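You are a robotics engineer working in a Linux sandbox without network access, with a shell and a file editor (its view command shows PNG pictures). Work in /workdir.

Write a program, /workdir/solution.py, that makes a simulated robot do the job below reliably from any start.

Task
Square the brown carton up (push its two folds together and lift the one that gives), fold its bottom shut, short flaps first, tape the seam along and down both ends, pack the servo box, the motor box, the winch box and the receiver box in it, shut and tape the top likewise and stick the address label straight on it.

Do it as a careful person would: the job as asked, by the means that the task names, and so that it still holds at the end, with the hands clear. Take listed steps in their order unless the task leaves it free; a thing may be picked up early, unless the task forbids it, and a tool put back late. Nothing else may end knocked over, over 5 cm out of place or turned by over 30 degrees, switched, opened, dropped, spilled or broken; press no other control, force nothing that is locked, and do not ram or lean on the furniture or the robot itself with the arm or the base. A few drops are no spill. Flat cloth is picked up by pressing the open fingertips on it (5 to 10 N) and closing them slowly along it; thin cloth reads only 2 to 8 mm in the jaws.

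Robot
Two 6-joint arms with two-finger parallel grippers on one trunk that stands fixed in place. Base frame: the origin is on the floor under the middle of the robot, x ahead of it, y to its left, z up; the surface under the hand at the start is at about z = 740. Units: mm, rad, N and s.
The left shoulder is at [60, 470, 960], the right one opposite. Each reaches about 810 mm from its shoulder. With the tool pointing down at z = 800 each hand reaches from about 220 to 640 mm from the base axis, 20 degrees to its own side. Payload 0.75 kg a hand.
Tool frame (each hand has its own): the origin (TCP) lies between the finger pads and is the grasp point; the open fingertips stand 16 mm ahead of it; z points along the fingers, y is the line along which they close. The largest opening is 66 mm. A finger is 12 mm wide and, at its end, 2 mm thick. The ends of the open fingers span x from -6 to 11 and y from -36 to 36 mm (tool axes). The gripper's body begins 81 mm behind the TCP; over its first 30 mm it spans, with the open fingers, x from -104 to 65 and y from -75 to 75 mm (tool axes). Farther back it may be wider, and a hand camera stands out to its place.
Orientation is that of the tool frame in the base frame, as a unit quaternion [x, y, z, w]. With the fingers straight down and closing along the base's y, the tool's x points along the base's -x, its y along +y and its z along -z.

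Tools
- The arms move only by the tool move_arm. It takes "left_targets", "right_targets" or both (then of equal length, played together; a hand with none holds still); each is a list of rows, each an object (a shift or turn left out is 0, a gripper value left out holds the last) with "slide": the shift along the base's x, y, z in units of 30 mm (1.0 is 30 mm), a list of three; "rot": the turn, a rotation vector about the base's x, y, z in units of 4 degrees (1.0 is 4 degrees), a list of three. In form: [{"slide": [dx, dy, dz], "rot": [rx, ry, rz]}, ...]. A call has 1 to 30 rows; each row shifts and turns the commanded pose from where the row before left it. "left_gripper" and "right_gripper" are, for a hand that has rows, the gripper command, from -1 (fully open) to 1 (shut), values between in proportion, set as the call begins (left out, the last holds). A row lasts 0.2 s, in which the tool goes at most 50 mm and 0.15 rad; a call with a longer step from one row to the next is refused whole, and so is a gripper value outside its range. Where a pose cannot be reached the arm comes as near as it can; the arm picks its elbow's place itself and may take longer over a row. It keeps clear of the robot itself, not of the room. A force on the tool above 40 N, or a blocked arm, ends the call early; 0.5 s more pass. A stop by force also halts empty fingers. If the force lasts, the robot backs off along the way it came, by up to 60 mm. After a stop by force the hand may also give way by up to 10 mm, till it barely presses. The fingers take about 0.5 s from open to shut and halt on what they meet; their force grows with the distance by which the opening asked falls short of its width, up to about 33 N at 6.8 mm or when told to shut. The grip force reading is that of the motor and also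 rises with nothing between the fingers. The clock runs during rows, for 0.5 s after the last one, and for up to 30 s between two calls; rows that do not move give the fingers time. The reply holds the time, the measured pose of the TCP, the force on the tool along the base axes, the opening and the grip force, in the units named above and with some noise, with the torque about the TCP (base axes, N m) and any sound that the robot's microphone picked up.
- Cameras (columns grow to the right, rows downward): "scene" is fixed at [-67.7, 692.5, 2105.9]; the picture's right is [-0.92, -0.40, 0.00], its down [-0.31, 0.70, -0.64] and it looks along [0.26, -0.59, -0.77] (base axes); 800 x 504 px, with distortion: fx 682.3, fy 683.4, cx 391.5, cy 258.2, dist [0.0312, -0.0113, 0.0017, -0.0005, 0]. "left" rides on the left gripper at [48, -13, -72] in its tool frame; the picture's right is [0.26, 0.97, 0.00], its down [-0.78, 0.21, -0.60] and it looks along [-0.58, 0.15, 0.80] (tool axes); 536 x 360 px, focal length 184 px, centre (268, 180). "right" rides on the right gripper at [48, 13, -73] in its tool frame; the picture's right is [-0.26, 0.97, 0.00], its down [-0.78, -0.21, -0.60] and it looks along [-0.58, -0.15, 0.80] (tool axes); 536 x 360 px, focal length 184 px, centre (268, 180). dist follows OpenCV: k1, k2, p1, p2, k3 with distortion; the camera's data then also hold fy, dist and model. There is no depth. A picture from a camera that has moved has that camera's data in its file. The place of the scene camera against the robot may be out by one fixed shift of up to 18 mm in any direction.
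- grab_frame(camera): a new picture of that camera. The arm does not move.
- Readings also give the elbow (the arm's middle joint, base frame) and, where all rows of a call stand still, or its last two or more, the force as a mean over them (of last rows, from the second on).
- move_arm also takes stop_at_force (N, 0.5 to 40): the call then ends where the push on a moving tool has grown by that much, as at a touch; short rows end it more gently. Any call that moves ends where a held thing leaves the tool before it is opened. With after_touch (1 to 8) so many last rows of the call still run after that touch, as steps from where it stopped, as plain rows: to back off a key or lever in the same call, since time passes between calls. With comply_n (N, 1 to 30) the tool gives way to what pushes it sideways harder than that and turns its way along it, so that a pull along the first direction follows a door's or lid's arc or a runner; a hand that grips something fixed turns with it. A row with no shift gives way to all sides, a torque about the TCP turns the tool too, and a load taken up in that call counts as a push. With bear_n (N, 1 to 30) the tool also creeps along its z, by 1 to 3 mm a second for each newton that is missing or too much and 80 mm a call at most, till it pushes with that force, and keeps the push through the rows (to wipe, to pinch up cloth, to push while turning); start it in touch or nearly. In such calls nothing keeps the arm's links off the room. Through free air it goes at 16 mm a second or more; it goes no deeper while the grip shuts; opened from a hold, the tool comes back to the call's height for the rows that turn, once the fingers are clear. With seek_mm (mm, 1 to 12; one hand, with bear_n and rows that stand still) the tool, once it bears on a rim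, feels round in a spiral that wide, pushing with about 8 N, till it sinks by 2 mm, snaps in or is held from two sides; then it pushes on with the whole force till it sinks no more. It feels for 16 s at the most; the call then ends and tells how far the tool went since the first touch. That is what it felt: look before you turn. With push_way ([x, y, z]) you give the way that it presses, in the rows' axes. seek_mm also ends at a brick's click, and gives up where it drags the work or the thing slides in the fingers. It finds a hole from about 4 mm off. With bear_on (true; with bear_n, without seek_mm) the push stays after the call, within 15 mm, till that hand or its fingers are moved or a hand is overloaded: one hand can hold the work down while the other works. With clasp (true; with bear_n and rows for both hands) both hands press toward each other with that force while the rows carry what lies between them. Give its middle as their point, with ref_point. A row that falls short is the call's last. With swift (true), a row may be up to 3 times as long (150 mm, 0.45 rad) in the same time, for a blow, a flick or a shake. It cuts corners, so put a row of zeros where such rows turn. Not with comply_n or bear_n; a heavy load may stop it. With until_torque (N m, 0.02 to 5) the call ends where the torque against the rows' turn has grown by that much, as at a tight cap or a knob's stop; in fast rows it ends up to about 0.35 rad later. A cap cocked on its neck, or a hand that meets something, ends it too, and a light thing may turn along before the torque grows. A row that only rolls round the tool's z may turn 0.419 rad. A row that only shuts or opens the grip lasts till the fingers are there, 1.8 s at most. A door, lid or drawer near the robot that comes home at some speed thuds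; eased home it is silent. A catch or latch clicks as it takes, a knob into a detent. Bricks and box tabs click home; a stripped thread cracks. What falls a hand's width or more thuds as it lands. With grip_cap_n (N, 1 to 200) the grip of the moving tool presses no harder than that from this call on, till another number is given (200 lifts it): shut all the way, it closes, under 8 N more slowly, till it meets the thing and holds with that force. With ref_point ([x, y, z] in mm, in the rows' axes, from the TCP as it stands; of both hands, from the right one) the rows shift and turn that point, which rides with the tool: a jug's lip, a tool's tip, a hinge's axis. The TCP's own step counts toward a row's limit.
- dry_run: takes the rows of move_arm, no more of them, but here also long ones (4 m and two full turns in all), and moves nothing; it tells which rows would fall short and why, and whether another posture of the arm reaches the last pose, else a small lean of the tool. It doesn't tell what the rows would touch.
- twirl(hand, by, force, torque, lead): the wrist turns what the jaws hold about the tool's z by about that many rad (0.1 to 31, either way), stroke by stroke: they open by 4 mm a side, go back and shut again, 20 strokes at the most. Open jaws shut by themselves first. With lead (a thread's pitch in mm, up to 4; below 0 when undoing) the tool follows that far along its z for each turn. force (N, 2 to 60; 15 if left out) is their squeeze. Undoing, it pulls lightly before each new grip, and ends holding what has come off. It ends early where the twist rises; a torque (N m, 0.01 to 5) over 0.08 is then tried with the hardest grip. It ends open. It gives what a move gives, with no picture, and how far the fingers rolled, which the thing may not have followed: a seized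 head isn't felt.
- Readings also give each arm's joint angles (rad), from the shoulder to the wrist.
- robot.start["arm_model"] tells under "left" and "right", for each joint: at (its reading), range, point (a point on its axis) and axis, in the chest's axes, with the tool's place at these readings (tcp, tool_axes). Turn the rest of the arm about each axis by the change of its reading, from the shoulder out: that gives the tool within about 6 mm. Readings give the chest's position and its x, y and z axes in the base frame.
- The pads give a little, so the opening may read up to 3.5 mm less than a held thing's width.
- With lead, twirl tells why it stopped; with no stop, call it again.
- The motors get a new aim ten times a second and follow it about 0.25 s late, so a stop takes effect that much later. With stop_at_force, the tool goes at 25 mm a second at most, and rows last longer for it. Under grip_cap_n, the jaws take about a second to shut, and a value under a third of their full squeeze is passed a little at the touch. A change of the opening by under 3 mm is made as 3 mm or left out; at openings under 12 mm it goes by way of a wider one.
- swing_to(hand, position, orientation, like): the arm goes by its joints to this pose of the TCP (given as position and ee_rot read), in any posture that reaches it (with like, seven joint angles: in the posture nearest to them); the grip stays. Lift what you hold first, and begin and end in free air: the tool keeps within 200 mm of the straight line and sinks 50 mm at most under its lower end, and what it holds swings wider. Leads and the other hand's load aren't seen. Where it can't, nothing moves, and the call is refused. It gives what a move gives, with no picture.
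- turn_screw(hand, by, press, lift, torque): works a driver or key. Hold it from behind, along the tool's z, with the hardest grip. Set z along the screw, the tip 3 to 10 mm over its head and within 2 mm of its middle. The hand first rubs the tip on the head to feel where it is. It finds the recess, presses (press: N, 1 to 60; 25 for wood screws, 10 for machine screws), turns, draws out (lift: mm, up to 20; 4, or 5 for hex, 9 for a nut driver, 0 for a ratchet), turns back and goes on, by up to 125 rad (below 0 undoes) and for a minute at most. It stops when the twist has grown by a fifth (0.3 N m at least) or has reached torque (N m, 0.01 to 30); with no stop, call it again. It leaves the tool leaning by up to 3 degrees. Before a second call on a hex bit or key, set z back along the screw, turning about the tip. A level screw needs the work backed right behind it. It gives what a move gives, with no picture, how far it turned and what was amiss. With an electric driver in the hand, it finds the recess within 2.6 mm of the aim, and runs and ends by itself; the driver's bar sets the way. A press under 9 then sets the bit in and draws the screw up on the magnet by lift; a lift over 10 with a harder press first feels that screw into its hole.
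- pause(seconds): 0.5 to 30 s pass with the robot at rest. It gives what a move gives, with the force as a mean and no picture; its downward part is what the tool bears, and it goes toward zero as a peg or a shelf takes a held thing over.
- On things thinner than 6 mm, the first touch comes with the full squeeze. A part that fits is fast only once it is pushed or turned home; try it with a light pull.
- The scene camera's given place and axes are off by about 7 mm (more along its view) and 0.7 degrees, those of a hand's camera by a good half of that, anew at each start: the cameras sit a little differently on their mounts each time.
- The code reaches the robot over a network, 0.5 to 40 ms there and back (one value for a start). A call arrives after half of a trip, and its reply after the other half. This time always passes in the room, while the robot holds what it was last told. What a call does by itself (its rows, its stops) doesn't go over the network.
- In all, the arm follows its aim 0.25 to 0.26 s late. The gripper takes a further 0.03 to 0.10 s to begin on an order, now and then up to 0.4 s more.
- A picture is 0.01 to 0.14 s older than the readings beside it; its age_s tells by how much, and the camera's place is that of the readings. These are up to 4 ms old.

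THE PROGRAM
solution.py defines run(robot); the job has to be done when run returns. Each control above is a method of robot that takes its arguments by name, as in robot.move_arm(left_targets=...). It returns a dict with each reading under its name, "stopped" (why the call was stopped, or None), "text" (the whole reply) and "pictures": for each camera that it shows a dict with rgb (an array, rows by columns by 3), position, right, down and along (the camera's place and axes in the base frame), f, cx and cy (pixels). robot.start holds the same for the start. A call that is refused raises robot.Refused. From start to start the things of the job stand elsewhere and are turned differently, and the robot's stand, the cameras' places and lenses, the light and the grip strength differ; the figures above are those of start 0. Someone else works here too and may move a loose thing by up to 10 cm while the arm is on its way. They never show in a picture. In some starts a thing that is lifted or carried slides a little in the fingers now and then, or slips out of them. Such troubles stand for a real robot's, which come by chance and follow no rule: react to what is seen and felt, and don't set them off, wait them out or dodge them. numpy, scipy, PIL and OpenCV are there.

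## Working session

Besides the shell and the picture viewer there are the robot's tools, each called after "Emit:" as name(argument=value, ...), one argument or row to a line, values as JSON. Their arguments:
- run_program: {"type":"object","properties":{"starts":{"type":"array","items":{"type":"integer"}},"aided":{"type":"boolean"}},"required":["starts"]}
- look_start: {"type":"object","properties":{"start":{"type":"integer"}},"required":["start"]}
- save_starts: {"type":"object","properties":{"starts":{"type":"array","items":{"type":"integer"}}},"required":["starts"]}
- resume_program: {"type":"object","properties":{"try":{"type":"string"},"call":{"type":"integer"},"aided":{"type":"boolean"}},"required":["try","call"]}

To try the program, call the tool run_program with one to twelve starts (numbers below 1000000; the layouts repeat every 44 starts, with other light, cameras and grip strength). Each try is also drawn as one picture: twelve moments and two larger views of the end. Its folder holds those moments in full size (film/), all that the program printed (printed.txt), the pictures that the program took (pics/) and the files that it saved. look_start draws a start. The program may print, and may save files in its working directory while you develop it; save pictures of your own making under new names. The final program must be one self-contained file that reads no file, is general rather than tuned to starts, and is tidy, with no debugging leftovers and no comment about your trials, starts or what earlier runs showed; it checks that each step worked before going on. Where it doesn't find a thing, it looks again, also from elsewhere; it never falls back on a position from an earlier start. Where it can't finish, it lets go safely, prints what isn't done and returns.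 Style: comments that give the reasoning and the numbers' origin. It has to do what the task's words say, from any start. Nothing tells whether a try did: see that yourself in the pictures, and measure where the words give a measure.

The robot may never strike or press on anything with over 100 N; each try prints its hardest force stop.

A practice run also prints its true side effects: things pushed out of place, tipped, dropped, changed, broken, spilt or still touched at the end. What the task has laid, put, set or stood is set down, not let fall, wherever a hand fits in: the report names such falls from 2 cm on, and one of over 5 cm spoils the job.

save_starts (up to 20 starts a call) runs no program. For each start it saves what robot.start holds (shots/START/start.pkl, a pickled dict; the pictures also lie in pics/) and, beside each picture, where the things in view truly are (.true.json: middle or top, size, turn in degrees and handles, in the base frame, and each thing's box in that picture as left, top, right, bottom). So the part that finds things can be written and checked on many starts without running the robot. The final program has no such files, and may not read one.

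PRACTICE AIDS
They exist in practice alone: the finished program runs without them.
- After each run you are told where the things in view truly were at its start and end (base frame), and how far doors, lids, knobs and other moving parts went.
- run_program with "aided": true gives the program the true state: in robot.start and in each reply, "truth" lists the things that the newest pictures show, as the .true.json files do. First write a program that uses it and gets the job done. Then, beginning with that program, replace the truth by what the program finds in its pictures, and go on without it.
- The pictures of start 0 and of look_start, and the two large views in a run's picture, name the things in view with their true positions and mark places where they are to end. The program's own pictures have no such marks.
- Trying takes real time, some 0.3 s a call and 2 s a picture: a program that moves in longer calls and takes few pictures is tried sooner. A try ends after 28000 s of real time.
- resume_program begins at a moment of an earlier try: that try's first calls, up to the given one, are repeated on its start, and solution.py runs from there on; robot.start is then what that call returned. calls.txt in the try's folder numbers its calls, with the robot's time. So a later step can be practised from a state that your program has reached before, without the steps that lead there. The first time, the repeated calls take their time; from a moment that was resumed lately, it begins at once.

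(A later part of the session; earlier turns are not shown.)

```bash
cd /workdir; ls; wc -l src/*.py
```

```text
cal1.py
cal2.py
k1.py
k2.py
k3.py
mont.py
old
pics
runs
shots
solution.py
src
start0
v
zoom.py
  139 src/lib.py
  159 src/p1_geom.py
  141 src/p2_arm.py
  136 src/p3_room.py
  178 src/p4_plan.py
  354 src/p7_job.py
   19 src/vis0.py
 1126 total
```

```bash
cd /workdir; cat src/p1_geom.py src/p2_arm.py
```

```text
from functools import lru_cache
from itertools import product

import numpy as np
import cv2
from scipy.spatial.transform import Rotation as Rot

# ---------------------------------------------------------------- geometry

TABLE = 740.0
X, Y, Z = np.eye(3)
RAD = np.pi / 180


def vec(*a):
    return np.array(a, float)


def unit(v):
    v = np.asarray(v, float)
    return v / np.linalg.norm(v)


def rx(a):
    c, s = np.cos(a), np.sin(a)
    return np.array([[1, 0, 0], [0, c, -s], [0, s, c]])


def ry(a):
    c, s = np.cos(a), np.sin(a)
    return np.array([[c, 0, s], [0, 1, 0], [-s, 0, c]])


def rz(a):
    c, s = np.cos(a), np.sin(a)
    return np.array([[c, -s, 0], [s, c, 0], [0, 0, 1]])


def turn(w):
    return cv2.Rodrigues(np.asarray(w, float))[0]


def turn_of(R):
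    return Rot.from_matrix(R).as_rotvec()


def frame(z, x=None, y=None):
    """Axes with z as given and x (or y) as near as can be to the hint."""
    z = unit(z)
    if x is not None:
        x = unit(x - z * np.dot(x, z))
        return np.column_stack([x, np.cross(z, x), z])
    y = unit(y - z * np.dot(y, z))
    return np.column_stack([np.cross(y, z), y, z])


class Pose:
    """A rigid placement: pose @ pose composes, pose(points) carries points over."""

    def __init__(self, p=(0, 0, 0), R=None):
        self.p = np.array(p, float)
        self.R = np.eye(3) if R is None else np.array(R, float)

    def __call__(self, points):
        return np.asarray(points, float) @ self.R.T + self.p

    def __matmul__(self, other):
        return Pose(self(other.p), self.R @ other.R)

    def inv(self):
        return Pose(-self.R.T @ self.p, self.R.T)

    def local(self, points):
        return (np.asarray(points, float) - self.p) @ self.R

    def shifted(self, d):
        return Pose(self.p + d, self.R)

    def toward(self, other, t):
        return Pose(self.p + t * (other.p - self.p), turn(t * turn_of(other.R @ self.R.T)) @ self.R)

    def gap(self, other):
        return np.linalg.norm(other.p - self.p), np.linalg.norm(turn_of(other.R @ self.R.T))

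    @property
    def yaw(self):
        return np.arctan2(self.R[1, 0], self.R[0, 0])


def placed(point, R, at):
    """The pose with axes R whose own point `point` lies at `at`."""
    return Pose(np.asarray(at, float) - R @ np.asarray(point, float), R)


DOWN = frame(-Z, x=-X)
TIP = vec(2, 0, 16)     # the middle between the fingertips, in the tool frame


def lean(toward, tilt, roll):
    """Tool axes: tilted from straight down toward a bearing, in degrees. Roll 0 has the camera below."""
    return rz(toward * RAD) @ ry(-tilt * RAD) @ DOWN @ rz(roll * RAD)


def leans(towards, tilts, rolls, axes=np.eye(3)):
    return [axes @ lean(*angles) for angles in product(towards, tilts, rolls)]

# ---------------------------------------------------------------- the arms' kinematics

SIDE = {'left': 1, 'right': -1}
# Links and joint ranges as in robot.start["arm_model"], without its fixed third joint.
UPPER, FORE, HAND = vec(60, 0, 300), 300.0, 200.0
Q_LOW = vec(-3.054, -1.815, 0.035, -3.054, -1.832, -3.054)
Q_HIGH = vec(3.054, 1.221, 3.106, 3.054, 2.199, 3.054)


def shoulder(hand):
    return vec(60, 470 * SIDE[hand], 960)


def chain(hand, q):
    """Tool pose, elbow and wrist for six joint angles; the left arm mirrors the right."""
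    m = -SIDE[hand]
    R = rz(m * q[0]) @ ry(q[1])
    elbow = shoulder(hand) + R @ UPPER
    R = R @ ry(q[2])
    wrist = elbow + R[:, 2] * FORE
    R = R @ rz(m * q[3]) @ ry(q[4]) @ rz(m * q[5])
    return Pose(wrist + R[:, 2] * HAND, R), elbow, wrist


def forward(hand, q):
    return chain(hand, q)[0]


def inverse(hand, pose):
    """Both wrist postures for a tool pose, and by how many mm the arm is short of full stretch."""
    m = -SIDE[hand]
    d = pose.p - pose.R[:, 2] * HAND - shoulder(hand)
    upper, r = np.linalg.norm(UPPER), np.linalg.norm(d)
    bend = np.arccos(np.clip((r * r - upper ** 2 - FORE ** 2) / (2 * upper * FORE), -1, 1))
    crank = np.arctan2(UPPER[0], UPPER[2])
    yaw = np.arctan2(d[1], d[0])
    q2 = (np.arctan2(np.hypot(d[0], d[1]), d[2]) - crank
          - np.arctan2(FORE * np.sin(bend), upper + FORE * np.cos(bend)))
    M = (rz(yaw) @ ry(q2 + bend + crank)).T @ pose.R
    postures = [vec(m * yaw, q2, bend + crank, m * np.arctan2(s * M[1, 2], s * M[0, 2]),
                    s * np.arccos(np.clip(M[2, 2], -1, 1)), m * np.arctan2(s * M[2, 1], -s * M[2, 0]))
                for s in (1, -1)]
    return postures, upper + FORE - r


def follow(hand, pose, near):
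    """The posture for a pose that lies next to `near`, with the rolls unwrapped."""
    postures = [near + (q - near + np.pi) % (2 * np.pi) - np.pi for q in inverse(hand, pose)[0]]
    return min(postures, key=lambda q: np.abs(q - near).sum())


def joint_room(q):
    return min((q - Q_LOW).min(), (Q_HIGH - q).min())

# ---------------------------------------------------------------- moving

class Trouble(Exception):
    """A step cannot be done or did not work."""


# Friction lets each joint trail its aim by about this much. The aim is led by the same amount in
# the way the joint moves; a little too small a lead converges, too large a one would hunt.
LEAD = vec(0.2, 1.0, 0.75, 0.12, 0.38, 0.15) * RAD
OPEN = 66.0


class Arm:
    def __init__(self, hand):
        self.hand = hand
        self.offset = np.zeros(6)      # true joint angle minus its reading
        self.mount = Pose()            # the camera in the tool frame
        self.lag = np.zeros(6)         # aim minus reading
        self.goal = None               # the true pose last asked for
        self.asked = OPEN              # the opening last asked for
        self.load = None               # balls round what it holds, in the tool frame

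    def read(self, reply):
        h = self.hand
        shown = Pose(reply[h + '_position'], Rot.from_quat(reply[h + '_ee_rot']).as_matrix())
        self.shown = shown
        self.q = np.array(reply[h + '_joint angles'])[[0, 1, 3, 4, 5, 6]]
        self.width = reply[h + '_gripper_width']
        self.force = np.array(reply[h + '_wrist_force'])

    @property
    def joints(self):
        return self.q + self.offset

    @property
    def pose(self):
        return forward(self.hand, self.joints)


class Body:
    """Both arms, commanded in true poses."""

    def __init__(self, robot):
        self.robot = robot
        self.left, self.right = self.arms = Arm('left'), Arm('right')
        self.take(robot.start)
        for arm in self.arms:
            arm.goal = arm.pose

    def take(self, reply):
        self.reply = reply
        for arm in self.arms:
            arm.read(reply)

    def other(self, arm):
        return self.right if arm is self.left else self.left

    def play(self, tracks, press=(), grips=None, rest=0, lead=True, **options):
        """Runs one pose or posture a row for each arm in `tracks`; tells why it stopped, or None.

        An arm in `press` is meant to be held back by something, so its lag is taken as real. For
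        a free arm any lag beyond the friction is a drift or a load, and is made up for.
        """
        count = max(len(t) for t in tracks.values())
        for first in range(0, count, 30 - rest):
            call, aims = dict(options), {}
            for arm, track in tracks.items():
                q, lag = arm.q, arm.lag
                before = forward(arm.hand, q + lag)
                rows = []
                for k in range(first, min(first + 30 - rest, count)):
                    to = track[min(k, len(track) - 1)]
                    arm.goal = to if isinstance(to, Pose) else forward(arm.hand, to)
                    step = (follow(arm.hand, to, q + arm.offset) if isinstance(to, Pose) else to) - arm.offset - q
                    q = q + step
                    lag = np.clip(lag + 8 * step, -LEAD, LEAD) if lead else np.zeros(6)
                    aim = forward(arm.hand, q + lag)
                    slide, rot = aim.p - before.p, turn_of(aim.R @ before.R.T)
                    # A row may go 50 mm and 0.15 rad; what is left over goes into the next one.
                    part = min(1, 49 / (np.linalg.norm(slide) + 1e-9), 0.147 / (np.linalg.norm(rot) + 1e-9))
                    before = before.toward(aim, part)
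                    rows.append({'slide': (part * slide / 30).tolist(), 'rot': (part * rot / (4 * RAD)).tolist()})
                aims[arm] = follow(arm.hand, before, q)
                call[arm.hand + '_targets'] = rows + [{'slide': [0, 0, 0]}] * rest
            for arm, width in (grips or {}).items():
                arm.asked = width
                call[arm.hand + '_gripper'] = float(np.clip(1 - 2 * width / OPEN, -1, 1))
            self.take(self.robot.move_arm(**call))
            stopped = self.reply['stopped']
            for arm, aim in aims.items():
                lag = aim - arm.q
                arm.lag = np.zeros(6) if stopped else lag if arm in press else np.clip(lag, -LEAD, LEAD)
                if stopped:
                    arm.goal = arm.pose
            if stopped:
                return stopped
        return None

    def move(self, paths, step=30.0, **options):
        """Straight pieces through the given poses, the arms keeping time with each other."""
        tracks = {arm: [] for arm in paths}
        at = {arm: arm.goal if arm in options.get('press', ()) else arm.pose for arm in paths}
        for k in range(max(len(p) for p in paths.values())):
            to = {arm: path[min(k, len(path) - 1)] for arm, path in paths.items()}
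            gaps = [at[arm].gap(to[arm]) for arm in paths]
            n = int(np.ceil(max(1, *[max(d / step, a / min(0.12, step / 150)) for d, a in gaps])))
            for arm in paths:
                tracks[arm] += [at[arm].toward(to[arm], (i + 1) / n) for i in range(n)]
            at = to
        return self.play(tracks, **options)

    def go(self, arm, *path, within=None, **options):
        """Moves one arm; with `within` it then corrects till it is that near (mm)."""
        stopped = self.move({arm: path}, **options)
        for _ in range(4 if within else 0):
            d, a = arm.pose.gap(path[-1])
            if stopped or (d < within and a < within / 150):
                break
            stopped = self.move({arm: [path[-1]]})
        return stopped

    def push(self, arm, path, **options):
        """Moves one arm against something that holds it back."""
        if self.move({arm: path}, press=[arm], **options):
            raise Trouble('the %s hand was stopped' % arm.hand)

    def hands(self, widths, **options):
        """Sets the openings while the arms stand still."""
        call = {}
        for arm, width in widths.items():
            if width != arm.asked or options:
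                arm.asked = width
                call[arm.hand + '_targets'] = [{'slide': [0, 0, 0]}] * 3
                call[arm.hand + '_gripper'] = float(np.clip(1 - 2 * width / OPEN, -1, 1))
        if call:
            self.take(self.robot.move_arm(**call, **options))

    def grip(self, arm, width, **options):
        self.hands({arm: width}, **options)
        return arm.width
```

```bash
cd /workdir; cat src/p3_room.py src/p4_plan.py
```

```text
# ---------------------------------------------------------------- what is in the way

class Block:
    """A box: pose of its middle and its half sizes."""

    def __init__(self, pose, size):
        self.pose, self.half = pose, np.asarray(size, float) / 2

    def distance(self, points):
        d = np.abs(self.pose.local(points)) - self.half
        return np.linalg.norm(np.maximum(d, 0), axis=-1) + np.minimum(d.max(-1), 0)


def span(pose, low, high):
    """The block between two corners given in `pose`."""
    low, high = np.asarray(low, float), np.asarray(high, float)
    return Block(pose @ Pose((low + high) / 2), np.abs(high - low))


@lru_cache(maxsize=None)
def hand_balls(width):
    """The gripper as balls (x, y, z, radius) in the tool frame, from its data and its pictures."""
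    balls = []
    for s in (1, -1):
        for z, half_x, r, gap in ((14.5, 4, 1.5, 0), (8, 5, 3, 0), (-3, 7, 4.5, 1), (-14, 8, 6.5, 2),
                                  (-27, 10, 9, 3), (-42, 14, 11, 4), (-56, 17, 11, 5), (-70, 14, 11, 5)):
            balls += [(2 + x, s * (width / 2 + gap + r), z, r) for x in (-half_x, half_x)]
    balls += [(x, y, -91, 13) for x in (-12, 12) for y in np.linspace(-64, 64, 7)]       # rail
    balls += [(52, y, -82, 15) for y in (-12, 12)]                                       # camera
    balls += [(-45, 0, -128, 14)] + [(x, y, z, 17) for x, z in ((-70, -128), (-88, -118)) for y in (-9, 9)]
    balls += [(0, 0, z, 30) for z in (-125, -160, -195)]                                 # wrist
    return np.array(balls, float)


def arm_balls(hand, q, width, load=None):
    """Hand, load and links in the base frame."""
    tool, elbow, wrist = chain(hand, q)
    own = hand_balls(width) if load is None else np.vstack([hand_balls(width), load])
    t = np.linspace(0.1, 1, 7)[:, None]
    links = np.vstack([wrist + t * (elbow - wrist), elbow + t[:5] * (shoulder(hand) - elbow)])
    return np.vstack([np.column_stack([tool(own[:, :3]), own[:, 3]]),
                      np.column_stack([links, np.full(len(links), 42.0)])])


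class Blocks:
    """Many blocks, asked at once."""

    def __init__(self, blocks):
        self.R = np.array([b.pose.R for b in blocks])
        self.p = np.array([b.pose.p @ b.pose.R for b in blocks])[:, None]
        self.half = np.array([b.half for b in blocks])[:, None]

    def clearance(self, balls):
        d = np.abs(balls[:, :3] @ self.R - self.p) - self.half
        return (np.sqrt((np.maximum(d, 0) ** 2).sum(-1)) + np.minimum(d.max(-1), 0) - balls[:, 3]).min()


def clearance(balls, blocks):
    return Blocks(blocks).clearance(balls) if blocks else 999.0


def apart(a, b):
    return (np.linalg.norm(a[:, None, :3] - b[None, :, :3], axis=2) - a[:, None, 3] - b[None, :, 3]).min()


# ---------------------------------------------------------------- the carton

# Sizes between the creases, measured on the pictures. The carton's frame has its origin in the
# middle of the front wall's outer face; x runs from the bottom to the top, y along the wall to the
# left, z toward the back wall. Lying flat or squared up, its axes are about the robot's.
LONG, WIDE, HIGH, FLAP, CARD = 240.0, 170.0, 101.0, 85.0, 3.5
WALLS = ('front', 'left', 'back', 'right')


class Carton:
    """Its pose, the angle between front and left wall, and how far each flap is folded in."""

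    def __init__(self, pose, shear=np.pi / 2, folds=None):
        self.pose, self.shear, self.folds = pose, shear, dict(folds or {})

    @staticmethod
    def standing(place, yaw, up, shear=np.pi / 2, folds=None):
        """On the table with the end `up` uppermost; at yaw 0 its left wall is on the left."""
        way = 1 if up == 'bottom' else -1
        foot = HIGH / 2 + (FLAP if up == 'bottom' else CARD)
        R = rz(yaw) @ ry(way * np.pi / 2)
        return Carton(placed(Carton(Pose(), shear).middle + X * way * foot, R, vec(*place[:2], TABLE)), shear, folds)

    @property
    def middle(self):
        return self.pose([0, -WIDE / 2 * np.cos(self.shear), WIDE / 2 * np.sin(self.shear) + CARD / 2])

    @property
    def yaw(self):
        return np.arctan2(-self.pose.R[0, 1], self.pose.R[1, 1])

    @property
    def rim(self):
        """The middle of a standing carton's upper rim; x runs along the seam, away from the left arm."""
        along = self.pose.R[:, 1] * np.sign(self.pose.R[:, 1] @ vec(0.6, -0.8, 0))
        return Pose(self.middle + Z * HIGH / 2, frame(Z, x=along))

    def folded(self, folds):
        return Carton(self.pose, self.shear, {**self.folds, **folds})

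    def plates(self):
        """Walls and flaps as name: (pose, length, height).

        A plate's y runs along its crease from the pose's origin, x away from it, z into the carton.
        """
        up = vec(0, -np.cos(self.shear), np.sin(self.shear)) * WIDE
        corners = [vec(0, -LONG / 2, CARD / 2), vec(0, LONG / 2, CARD / 2)]
        corners += [corners[1] + up, corners[0] + up]
        plates = {}
        for k, wall in enumerate(WALLS):
            a, b = corners[k], corners[(k + 1) % 4]
            length, short = (WIDE, True) if k % 2 else (LONG, False)
            along = (b - a) / length
            middle = self.pose @ Pose((a + b) / 2, np.column_stack([X, along, vec(0, -along[2], along[1])]))
            plates[wall] = middle @ Pose((-HIGH / 2, 0, 0)), length, HIGH
            for end, R in (('top', np.eye(3)), ('bottom', rz(np.pi))):
                crease = Pose(R[:, 0] * (HIGH / 2 - CARD * short), R @ ry(-self.folds.get((wall, end), 0.0)))
                plates[wall, end] = middle @ crease, length - (8 if short else 3), FLAP
        return plates

    def plate(self, name):
        return self.plates()[name][0]

    def flap_toward(self, end, way):
        """The flap of that end on the side that faces `way`."""
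        return max(((wall, end) for wall in WALLS), key=lambda flap: -self.plate(flap[0]).R[:, 2] @ way)

    def blocks(self, without=()):
        return [span(pose, (0, -length / 2, -CARD / 2), (height, length / 2, CARD / 2))
                for name, (pose, length, height) in self.plates().items() if name not in without]

# ---------------------------------------------------------------- finding a way

def postures(hand, pose, room=0.1):
    """The postures that reach a pose with some room to the joints' stops."""
    both, slack = inverse(hand, pose)
    return [q for q in both if joint_room(q) > room] if slack > 4 else []


def traced(hand, q, poses, room=0.06):
    """The postures along poses, starting next to q; None if the arm cannot follow them."""
    track = []
    for pose in poses:
        before, q = q, follow(hand, pose, q)
        if inverse(hand, pose)[1] < 3 or joint_room(q) < room or (track and np.abs(q - before).max() > 0.9):
            return None
        track.append(q)
    return track


def between(poses, step=25.0):
    """The poses with more of them put in between."""
    out = [poses[0]]
    for a, b in zip(poses, poses[1:]):
        d, angle = a.gap(b)
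        n = int(np.ceil(max(1, d / step, angle * 200 / step)))
        out += [a.toward(b, (i + 1) / n) for i in range(n)]
    return out


class Space:
    """How clear an arm's postures are of the things, the table and the other arm."""

    def __init__(self, body, arm, blocks):
        other = body.other(arm)
        self.hand, self.width, self.load = arm.hand, round(arm.width), arm.load
        self.other = arm_balls(other.hand, other.joints, round(other.width), other.load)
        self.blocks = Blocks(list(blocks) + [span(Pose(), (-400, -1200, 600), (1400, 1200, TABLE))]
                             + [span(Pose(), (-400, -700, 600), (175, 700, 820))]
                             + [span(Pose(shoulder(h)), (-100, -75, -250), (60, 75, -70)) for h in SIDE])

    def room(self, q):
        balls = arm_balls(self.hand, q, self.width, self.load)
        return min(self.blocks.clearance(balls), apart(balls, self.other) - 10)

    def free(self, a, b, need):
        """Whether the straight way in the joints keeps the clearance that `need` asks for."""
        n = int(np.abs(b - a) @ REACH / 18) + 2
        steps = (a + t * (b - a) for t in np.random.default_rng(0).permutation(np.linspace(0, 1, n)))
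        return all(self.room(q) >= need(q) for q in steps)

    def way(self, a, b, margin):
        """Postures from a to b. Near ends that are tight themselves the margin is eased."""
        ends = [(q, self.room(q) - 1.5) for q in (a, b)]

        def need(q):
            return min([margin] + [r + 0.08 * max(0, np.abs(q - e) @ REACH - 30) for e, r in ends])

        rng = np.random.default_rng(1)
        trees = [[(a, None)], [(b, None)]]
        path = [a, b] if self.free(a, b, need) else None
        for k in range(2500):
            if path:
                break
            mine, theirs = trees[k % 2], trees[1 - k % 2]
            aim = mine[rng.integers(len(mine))][0] + rng.normal(size=6) * rng.choice([25, 60, 130]) / REACH
            if k % 3 == 0:
                here = forward(self.hand, mine[-1][0])
                aim = follow(self.hand, here.shifted(Z * rng.uniform(20, 120) - here.R[:, 2] * rng.uniform(0, 60)),
                             mine[-1][0])
            near = min(mine, key=lambda node: np.abs(node[0] - aim) @ REACH)
            if joint_room(aim) < 0.1 or aim[4] * np.sign(a[4]) < 0.25 or not self.free(near[0], aim, need):
                continue
            mine.append((aim, near))
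            meet = min(theirs, key=lambda node: np.abs(node[0] - aim) @ REACH)
            if self.free(aim, meet[0], need):
                halves = [[], []]
                for half, node in zip(halves, (mine[-1], meet)):
                    while node:
                        half.append(node[0])
                        node = node[1]
                path = (halves[0][::-1] + halves[1])[::1 if k % 2 == 0 else -1]
        if not path:
            raise Trouble('the %s arm finds no free way' % self.hand)
        short = [0]
        while short[-1] < len(path) - 1:
            i = short[-1]
            short.append(next(j for j in range(len(path) - 1, i, -1)
                              if j == i + 1 or self.free(path[i], path[j], need)))
        return [path[i] for i in short]

    def gate(self, a, b, margin):
        """A posture between a and b with room to swing the wrist through straight."""
        level = a[4] / (a[4] - b[4])
        for lift in (0, 0.25, 0.5):
            for t in sorted(np.linspace(0, 1, 7), key=lambda t: abs(t - level)):
                ends = [a + t * (b - a) - vec(0, lift, 0, 0, 0, 0) for _ in range(2)]
                ends[0][4], ends[1][4] = 0.35 * np.sign(a[4]), 0.35 * np.sign(b[4])
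                if joint_room(ends[0]) > 0.1 and self.free(*ends, lambda q: margin + 10):
                    return ends[0]
        raise Trouble('the %s arm has no room to turn its wrist over' % self.hand)


# About how far the hand's parts go, in mm, for a radian of each joint.
REACH = vec(550, 550, 450, 180, 250, 110)


def travel(body, arm, goal, blocks, margin=22.0, within=None, step=35.0):
    """Takes the arm round the things to a posture, or to a pose in the nearest posture."""
    if isinstance(goal, Pose):
        choice = postures(arm.hand, goal)
        if not choice:
            raise Trouble('the %s arm cannot reach its place' % arm.hand)
        goal = min(choice, key=lambda q: np.abs(q - arm.joints) @ REACH)
    space = Space(body, arm, blocks)

    def run(way):
        track = []
        for a, b in zip(way, way[1:]):
            poses = [forward(arm.hand, a + t * (b - a)) for t in np.linspace(0, 1, 9)]
            d, angle = np.max([p.gap(n) for p, n in zip(poses, poses[1:])], axis=0) * 8
            n = int(np.ceil(max(1, d / step, angle * 280 / step, np.abs(b - a).max() * 250 / step)))
            track += [a + (b - a) * (i + 1) / n for i in range(n)]
        if body.play({arm: track}):
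            raise Trouble('the %s arm met something on its way' % arm.hand)

    # Next to a straight wrist the tool's poses do not tell the two rolls apart. So the wrist goes
    # through straight in a call of its own, with nothing else moving, and the outcome is checked.
    for attempt in range(4):
        if arm.joints[4] * goal[4] > 0:
            break
        if attempt == 3:
            raise Trouble('the %s wrist does not turn over' % arm.hand)
        run(space.way(arm.joints, space.gate(arm.joints, goal, margin), margin))
        run([arm.joints, arm.joints * vec(1, 1, 1, 1, -1, 1)])
    run(space.way(arm.joints, goal, margin))
    if within:
        end = forward(arm.hand, goal)
        if max(np.multiply(arm.pose.gap(end), (1, 150))) > within:
            body.go(arm, end, within=within)


def choose(body, arm, options, blocks, work=(), beyond=(), enough=15.0, step=30.0):
    """The best of several lists of poses, with the posture to begin it in and its clearance.

    `blocks` must be kept clear of all along; `work` is what the fingers are meant to touch, so only
    the rest of the hand must keep clear of it, and only in the first two poses. Poses `beyond`
    the path's end need only be within reach.
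    """
    space = Space(body, arm, blocks)
    work = Blocks(work) if work else None
    width = round(arm.width)
    best = None
    for poses in options:
        for q in postures(arm.hand, poses[0]):
            dense = between(poses, step)
            track = traced(arm.hand, q, dense)
            if not track or not traced(arm.hand, track[-1], between([poses[-1], *beyond], step)):
                continue
            # Soft joints track badly at full stretch, next to a stop and with a straight wrist.
            score = -np.abs(q - arm.joints) @ REACH / 700
            score -= max(0, 35 - min(inverse(arm.hand, p)[1] for p in poses)) / 4
            score -= max(0, 0.3 - min(joint_room(t) for t in track)) * 25
            score -= max(0, 0.4 - min(abs(t[4]) for t in track)) * 50
            room = enough
            for k, t in enumerate(track):
                if best and score + room < best[0]:
                    break
                balls = arm_balls(arm.hand, t, width, arm.load)
                body_balls = balls[balls[:, 3] > 6]
                room = min(room, space.blocks.clearance(body_balls), apart(balls, space.other) - 5)
                if work and k <= len(between(poses[:2], step)) - 1:
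                    room = min(room, work.clearance(balls[balls[:, 3] > 11.5]))
            if not best or score + room > best[0]:
                best = score + room, poses, q, room
    if not best:
        raise Trouble('the %s arm has no posture for its next step' % arm.hand)
    return best[1:]
```

```bash
cd /workdir; cat src/p7_job.py
```

```text
# ---------------------------------------------------------------- the job

# The tape gun lying on its side: origin in its middle, x toward the roller, z up.
ROLLER = vec(141.5, -50.5, 0)
GUN_BLOCKS = ([span(Pose(), (-154, -30, -29), (-15, -4, 18)), span(Pose(), (60, -63, -29), (154, -10, 29))]
              + [Block(Pose((40, 7.5, 0), rz(k * np.pi / 4)), (106, 44, 58)) for k in range(4)])
GUN_BALLS = np.array([(x, -18, 0, 22) for x in (-135, -100, -65, -30)]
                     + [(40, 7, 0, 58), (100, -40, 0, 30), (135, -45, 0, 28)], float)
# It is held at the root of its handle, next to its weight, where it does not swivel in the jaws.
GUN_GRIP = Pose((-45, -18.5, -2), DOWN @ rz(np.pi))
# With the seam at this yaw the left hand can hold the carton while the gun goes down either end.
WORK_YAW = 52 * RAD


class Job:
    """The robot and what is known about the things."""

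    def __init__(self, robot):
        self.body = Body(robot)
        self.left, self.right = self.body.arms
        self.carton = None
        self.gun = None            # its pose on the table
        self.gun_held = False
        self.goods = {}            # name: block, for those that are not yet packed
        self.board = None
        self.label = None          # its pose on the feeder

    def room(self, without=()):
        """Everything but the carton."""
        feeder = Pose(vec(*self.label.p[:2], TABLE), self.label.R)
        blocks = [self.board, span(feeder, (-36, -61, 0), (88, 61, 77)), span(feeder, (-58, -39, 73), (0, 39, 77))]
        # The leaflet leans back from behind the feeder, and a wall stands beyond the gun.
        blocks.append(span(Pose(feeder.p + X * 95, ry(25 * RAD)), (0, -540, 0), (300, -70, 320)))
        blocks.append(span(Pose(vec(0, self.gun.p[1] - 230, TABLE)), (-400, -300, -300), (1200, 0, 1200)))
        if not self.gun_held:
            blocks += [Block(self.gun @ part.pose, 2 * part.half) for part in GUN_BLOCKS]
        return blocks + [block for name, block in self.goods.items() if name not in without]

    def everything(self):
        return self.room() + self.carton.blocks()

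    def plan(self, arm, options, keep=None, work=None, **more):
        """The best of these paths; see `choose`. The carton is the work unless told otherwise."""
        return choose(self.body, arm, options, self.room() if keep is None else keep,
                      self.carton.blocks() if work is None else work, **more)

    def enter(self, arm, plan):
        """Takes the arm to the beginning of a planned path, and gives that path."""
        path, posture, room = plan
        if room < -3:
            raise Trouble('the %s hand has no room for its next step' % arm.hand)
        travel(self.body, arm, posture, self.everything(), margin=15, within=2)
        return path

    def reach(self, arm, *options, **more):
        return self.enter(arm, self.plan(arm, *options, **more))

    def bear(self, arm, force):
        """Leaves the hand pressing down."""
        self.body.play({arm: [arm.goal] * 12}, press=[arm], bear_n=force, push_way=[0, 0, -1], bear_on=True)

    def work_place(self):
        """Where the carton is shut: as near to the left arm as board and feeder allow.

        It stays as far from the table's edge as the board is, and the hand must fit beside the gun.
        """
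        room = Blocks(self.room())
        x = self.board.pose.p[0] + 5
        for y in np.arange(min(self.board.pose.p[1] - 200, max(-140, self.gun.p[1] + 270)), -400, -5):
            K = Carton.standing((x, y), WORK_YAW, 'bottom').rim
            outline = [(*K([u * 124, v * 87, 0])[:2], z, 0)
                       for u in (-1, 0, 1) for v in (-1, 0, 1) for z in (TABLE + 5, TABLE + 70)]
            if room.clearance(np.array(outline)) > 22:
                return vec(x, y)
        raise Trouble('there is no free place for the carton')


def open_carton(job):
    """Pushes the flat carton's folds together and lifts the right one up and over."""
    body, left, right = job.body, job.left, job.right
    C = job.carton.pose
    body.hands({left: 0, right: OPEN})

    def arc(angle, lead, below):
        """The finger's place under the right wall, which turns about the front wall's edge."""
        return -LONG / 2 + lead - WIDE * np.cos(angle * RAD), WIDE * np.sin(angle * RAD) - below

    rise = ([(-258 + z * z / 340, z) for z in (2, 10, 20, 30, 40, 55)]
            + [arc(a, 15, 14) for a in (30, 40, 50, 60, 70)] + [arc(80, 13, 24)])
    # Creases spring back to 0.4 of their largest fold, so the walls go well past square.
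    over = [arc(a, 10 - 0.4 * (a - 90), 24) for a in (90, 105, 120)]
    back = [arc(a, -0.4 * max(0, a - 90), 14) for a in (110, 90, 70, 48)]

    def plans(x):
        """The left fingertips stand behind the left fold, and the push is made in line with them."""
        stops = [[placed(TIP, R, C([x, y, z])) for y, z in ((130, 35), (125, 1))]
                 for R in leans((-60, -75, -90), (15, 30, 45), (0, 90, 180, 270))]
        pushes = [[placed(TIP - Y * OPEN / 2 * np.sign(R[1, 1]), R, C([x, y, z]))
                   for y, z in [(-303, 30), (-301, 2)] + rise + over + back]
                  for R in (C.R @ rx(across * RAD) @ ry(along * RAD) @ DOWN @ rz(roll)
                            for across in (10, 20) for along in (0, -15, 15) for roll in (0, np.pi))]
        return job.plan(left, stops), job.plan(right, pushes)

    stop, path = max(map(plans, (0, 20, -20, 36, -36)), key=lambda both: min(10, both[0][2], both[1][2]))
    stop, path = job.enter(left, stop), job.enter(right, path)
    body.go(left, stop[1], step=10, within=2)
    body.go(right, path[1], step=10, within=2)
    body.push(right, path[2:8], step=4)
    body.push(right, path[8:14], step=6)
    # From here the finger holds the wall alone, and the left wall is about to swing over the stop.
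    body.go(left, stop[1] @ Pose((0, 0, -30)), (stop[1] @ Pose((0, 0, -130))).shifted(C.R[:, 1] * 60 + Z * 60), step=20)
    body.push(right, path[14:], step=9)
    body.go(right, path[-1].shifted(C.R @ vec(0, -15, 10)), path[-1].shifted(C.R @ vec(0, -20, 90)))


def tip_up(job):
    """Takes the upper bottom flap, stands the carton on its top flaps and brings it to square."""
    body, left, right = job.body, job.left, job.right
    carton = job.carton
    C, shear = carton.pose, carton.shear
    middle = C.local(carton.middle)
    # The sheared carton is 330 long, and the left arm reaches its corner only at a small yaw.
    place, yaw = job.work_place(), 10 * RAD
    place[1] = min(place[1], job.board.pose.p[1] - 290)
    edge = vec(HIGH / 2 + FLAP, middle[1], 0)
    end = Carton.standing(place, yaw, 'bottom', shear).pose(edge)
    poses = [placed(edge, rz(C.yaw + t * (yaw - C.yaw)) @ ry(angle * RAD), C(edge) + t * (end - C(edge)))
             for angle, t in ((25, 0.05), (35, 0.3), (50, 0.75), (65, 1), (78, 1), (90, 1))]
    # The flap is taken in line with the carton's weight. It is bent up, as the hand cannot lie level.
    crease = Pose((-HIGH / 2, middle[1], 2 * middle[2]))
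    paths = []
    for R in leans((0, 15, 30, 45), [90], (90, 270)):
        grip = Pose((-60, 0, 0), R)
        first = C @ crease @ Pose(R=ry(27 * RAD)) @ grip
        paths.append([(first @ Pose((0, 0, -50))).shifted(-Z * 14), first.shifted(-Z * 14), first]
                     + [pose @ crease @ grip for pose in poses])
    body.hands({right: 60})
    path = job.reach(right, paths)
    body.go(right, path[1], step=10, within=2)
    body.go(right, path[2], step=4, grips={right: 0}, rest=2)
    body.go(right, *path[3:], step=12, within=2)


def square_up(job):
    """Presses the standing carton's two sharp corners toward each other till it is square."""
    body, left, right = job.body, job.left, job.right
    carton = job.carton
    place, yaw, flap = carton.middle, carton.yaw, ('back', 'bottom')
    # It springs back by a degree or two.
    way = [Carton.standing(place, yaw, 'bottom', shear) for shear in np.linspace(carton.shear, 93 * RAD, 3)]
    # The right hand holds the flap next to the far corner.
    held = take_flap(job, [flap], [-80], way)

    def catch(carton, R):
        """The open fingertips touch the two flaps beside the near corner, just above the rim."""
        corner = carton.pose([-HIGH / 2 - 20, LONG / 2, 0])
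        front, side = -carton.plate('front').R[:, 2], -carton.plate('left').R[:, 2]
        half = R[:, 1] * np.sign(R[:, 1] @ front) * OPEN / 2
        return placed(TIP, R, np.linalg.solve([front, side, Z], [front @ (corner - half),
                                                                 side @ (corner + half) + CARD / 2, corner[2]]))

    paths = [[catch(way[0], R).shifted(-unit(R[:, 2] * vec(1, 1, 0)) * 50)] + [catch(c, R) for c in way]
             for R in leans((-15, -25, -35), (55, 70, 85), (0, 180))]
    body.hands({left: OPEN})
    path = job.reach(left, paths)
    body.go(left, path[1], step=10, within=2)
    body.move({left: path[2:], right: held[1:]}, step=6)
    body.move({left: [path[-1]], right: [held[-1]]})
    body.go(left, path[-1].shifted(path[0].p - path[1].p), path[-1] @ Pose((0, 0, -110)), step=20)
    leave_flap(job)


def take_flap(job, flaps, places, way):
    """The right hand takes one of the upright flaps; gives its poses for the cartons along `way`."""
    body, right = job.body, job.right
    paths = []
    for flap, along, skew, face in product(flaps, places, (0, -20, 20, -40, 40), (Z, -Z)):
        grip = Pose((64, along, 0), frame(rz(skew * RAD) @ -X, y=face))
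        poses = [carton.folded({flap: job.carton.folds.get(flap, 0)}).plate(flap) @ grip for carton in way]
        paths.append([poses[0] @ Pose((0, 0, -50))] + poses)
    body.hands({right: 44})
    path = job.reach(right, paths)
    body.go(right, path[1], step=12, within=2)
    body.grip(right, 0)
    return path[1:]


def leave_flap(job):
    job.body.grip(job.right, 30)
    job.body.go(job.right, job.right.pose @ Pose((0, 0, -65)), step=20)


def shift_carton(job, place, yaw, up):
    """Slides the open, standing carton to a place, by a flap."""
    carton = job.carton
    swing = (yaw - carton.yaw + np.pi / 2) % np.pi - np.pi / 2
    way = [Carton.standing(carton.middle[:2] + t * (place - carton.middle[:2]), carton.yaw + t * swing, up, carton.shear)
           for t in (0, 0.33, 0.67, 1)]
    path = take_flap(job, [(wall, up) for wall in WALLS], [0], way)
    job.body.go(job.right, *path[1:], step=12, within=2)
    leave_flap(job)


def on_short(side, angle, reach, along, off=3.0):
    """A point `off` outside a short flap that is folded by `angle`, in the rim's frame."""
    c, s = np.cos(angle * RAD), np.sin(angle * RAD)
    return vec(side * (LONG / 2 - reach * s + off * c), along, -CARD + reach * c + off * s)


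def on_long(side, angle, reach, along, off=3.0):
    c, s = np.cos(angle * RAD), np.sin(angle * RAD)
    return vec(along, side * (WIDE / 2 - reach * s + off * c), reach * c + off * s)


def fold_shut(job, end):
    """Folds the four upper flaps and leaves the left hand pressing across the seam.

    Every flap springs back when let go, and the carton slides at a touch. So the short flaps are
    pushed against each other, and each flap is held till the next one lies on it.
    """
    body, left, right = job.body, job.left, job.right
    carton = job.carton
    K = carton.rim
    shorts = [carton.flap_toward(end, side * K.R[:, 0]) for side in (-1, 1)]
    longs = [carton.flap_toward(end, side * K.R[:, 1]) for side in (1, -1)]
    angles = (0, 15, 30, 45, 60, 75, 91)
    body.hands({left: 0, right: OPEN})

    # The right jaws are open: the outer finger folds its flap, then both go down between the
    # two flaps' edges and keep them down. The line is as far from the first long flap as the
    # hand's camera allows.
    line, paths = -9, []
    for tilt in (0, 15, 25):
        def pose(angle, point, finger):
            R = K.R @ rx(tilt * max(0, 1 - angle / 60) * RAD) @ frame(-Z, x=-Y)
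            return placed(TIP + Y * finger, R, K(point))
        paths.append([pose(0, on_short(1, 0, r, line, 30), -34) for r in (110, 68)]
                     + [pose(a, on_short(1, a, 68 + a / 15, line), -34) for a in angles]
                     + [pose(90, (x, line, z), 0) for x, z in ((3, -6), (0, -16), (0, -24))])
    wedge = job.reach(right, paths)
    push = job.reach(left, [[placed(TIP, R, K(on_short(-1, 0, 64, line, 45)))]
                            + [placed(TIP, R, K(on_short(-1, a, 64 - a / 7, line))) for a in angles]
                            for R in leans((0, -12, -25), (45, 55, 65, 72), (0, 90, 180, 270), K.R)],
                     job.room() + carton.blocks(without=shorts))
    body.go(right, wedge[1], step=12, within=2)
    body.move({left: push[1:], right: wedge[2:-3]}, step=7)
    body.go(right, *wedge[-3:], step=5)
    body.go(left, push[-1].shifted(K.R @ vec(-15, 0, 20)), placed(TIP, push[0].R, K([-175, line, 60])), step=14)
    job.carton = carton.folded({flap: np.pi / 2 for flap in shorts})
    job.see_carton()

    K = job.carton.rim
    push = job.reach(left, [[placed(TIP, R, K(on_long(1, 0, 64, x, 40)))]
                            + [placed(TIP, R, K(on_long(1, a, 64, x))) for a in (0, 15, 32, 48, 62, 76, 91)]
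                            for x in (-75, -90) for R in leans((-25, -40, -55), (45, 55, 65), (0, 180), K.R)],
                     job.room() + job.carton.blocks(without=longs[:1]))
    # Half folded, the long flap already lies over the short ones' corners and holds them.
    body.go(left, *push[1:5], step=7)
    body.go(right, right.pose.shifted(Z * 140), step=15, grips={right: 56})
    body.push(left, push[5:], step=7)
    job.bear(left, 14)
    body.hands({right: OPEN})
    job.carton = job.carton.folded({longs[0]: np.pi / 2})
    job.see_carton()

    # The second long flap is pushed nearly in line with the left fingers, or the carton would turn.
    K = job.carton.rim
    x = K.local(left.pose(TIP))[0] + 50
    paths = []
    for side, tilt in product((1, -1), (0, 15)):
        def pose(angle, point, finger):
            R = K.R @ rx(tilt * max(0, 1 - angle / 60) * RAD) @ frame(-Z, x=X * side)
            return placed(TIP + Y * finger * side, R, K(point))
        paths.append([pose(0, on_long(-1, 0, r, x, 22), 34) for r in (115, 68)]
                     + [pose(a, on_long(-1, a, 68, x), 34) for a in angles[:-1]] + [pose(90, (x, 12, -2), 0)])
    path = job.reach(right, paths)
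    body.go(right, *path[1:-2], step=7)
    body.push(right, path[-2:], step=7)
    body.go(left, left.pose.shifted(Z * 55), step=12)
    job.carton = job.carton.folded({longs[1]: np.pi / 2})
    job.see_carton()

    K = job.carton.rim
    body.hands({left: 60})
    hold = job.reach(left, [[placed(TIP, R, K([-92, 0, z])) for z in (35, 7)]
                            for R in leans((-15, -28, -40), (35, 45, 55, 65), (0, 180), K.R)], job.everything(), [])
    body.go(left, hold[1], step=8, within=2)
    job.bear(left, 16)
    body.go(right, right.pose.shifted(Z * 110), step=15)


def take_gun(job):
    body, right = job.body, job.right
    # The wrist's roll has a gap just where this grip falls; a gun that is taken askew turns into line.
    grips = [job.gun @ Pose(GUN_GRIP.p, rz(askew * RAD) @ GUN_GRIP.R) for askew in (0, 4, -4, 8, -8, 12, -12)]
    grip = next((g for g in grips if postures('right', g) and postures('right', g.shifted(Z * 60))), grips[0])
    body.hands({right: 50})
    travel(body, right, grip.shifted(Z * 60), job.everything(), margin=15, within=2)
    body.go(right, grip, step=10, within=2)
    if not 17 < body.grip(right, 0) < 26:
        raise Trouble('the tape gun is not in the jaws')
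    job.gun, job.gun_held = grip @ GUN_GRIP.inv(), True
    right.load = np.column_stack([GUN_GRIP.local(GUN_BALLS[:, :3]), GUN_BALLS[:, 3]])
    body.go(right, grip.shifted(Z * 30), step=6)
    body.go(right, grip.shifted(Z * 110), step=15)


def return_gun(job):
    body, right = job.body, job.right
    grip = job.gun @ GUN_GRIP
    travel(body, right, grip.shifted(Z * 70), job.everything(), margin=15, within=2)
    body.go(right, grip.shifted(Z * 8), step=12, within=2)
    body.push(right, [grip.shifted(-Z * 4)], step=3)
    body.grip(right, 50)
    job.gun_held, right.load = False, None
    body.go(right, grip.shifted(Z * 90), step=15)


def run_tape(job):
    """One strip: up the right end, along the seam and down the left end."""
    body, left, right = job.body, job.left, job.right
    K = job.carton.rim
    end, top = LONG / 2 + CARD + 12, 14.5      # where the roller's middle is when it touches

    def gun(angle, x, z):
        """The tool's pose with the roller at (x, z) and the gun pointing `angle` down from the seam."""
        return placed(ROLLER, K.R @ ry(angle * RAD) @ rx(np.pi / 2), K([x, 0, z])) @ GUN_GRIP

    def roll(way, force, *path, step=7):
        body.push(right, path, step=step, bear_n=force, push_way=(K.R @ way).tolist())
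        job.note('roll')

    start = job.reach(right, [[gun(130, end + 45, -70), gun(130, end + 28, -70)]],
                      beyond=[gun(130, end, top), gun(75, 100, top), gun(75, -end, top), gun(38, -end, -60)])
    body.go(right, gun(130, end + 3, -70), step=10, within=2)
    roll(-X, 4, *[gun(130, end, -70)] * 4, gun(130, end, -8), step=5)
    roll(unit((-1, 0, -1)), 4, gun(125, end - 4, 8), gun(105, end - 14, top), step=5)
    roll(-Z, 7, gun(78, 100, top), gun(75, -5, top))

    # The tape now holds the flaps. The left hand makes way, and holds the carton beside the seam.
    body.go(left, left.pose.shifted(Z * 60), step=15)
    body.hands({left: 50})
    hold = job.reach(left, [[placed(TIP, R, K([x, 60, z])) for z in (35, 7)] for x in (-70, -50)
                            for R in leans((-60, -75), (55, 65), (0, 180), K.R)], job.everything(), [])
    body.go(left, hold[1], step=8, within=2)
    job.bear(left, 20)
    roll(-Z, 7, gun(75, 16 - end, top))
    roll(unit((1, 0, -1)), 4, gun(60, 5 - end, top - 3), gun(38, -end, -3), step=5)
    roll(X, 3, gun(38, -end, -30), step=5)
    roll(X, 3, gun(38, -end, -62), step=5)
    job.note('far')
    for a in (48, 56, 64):
        roll(X, 3, gun(a, -end, -62), step=5)
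```

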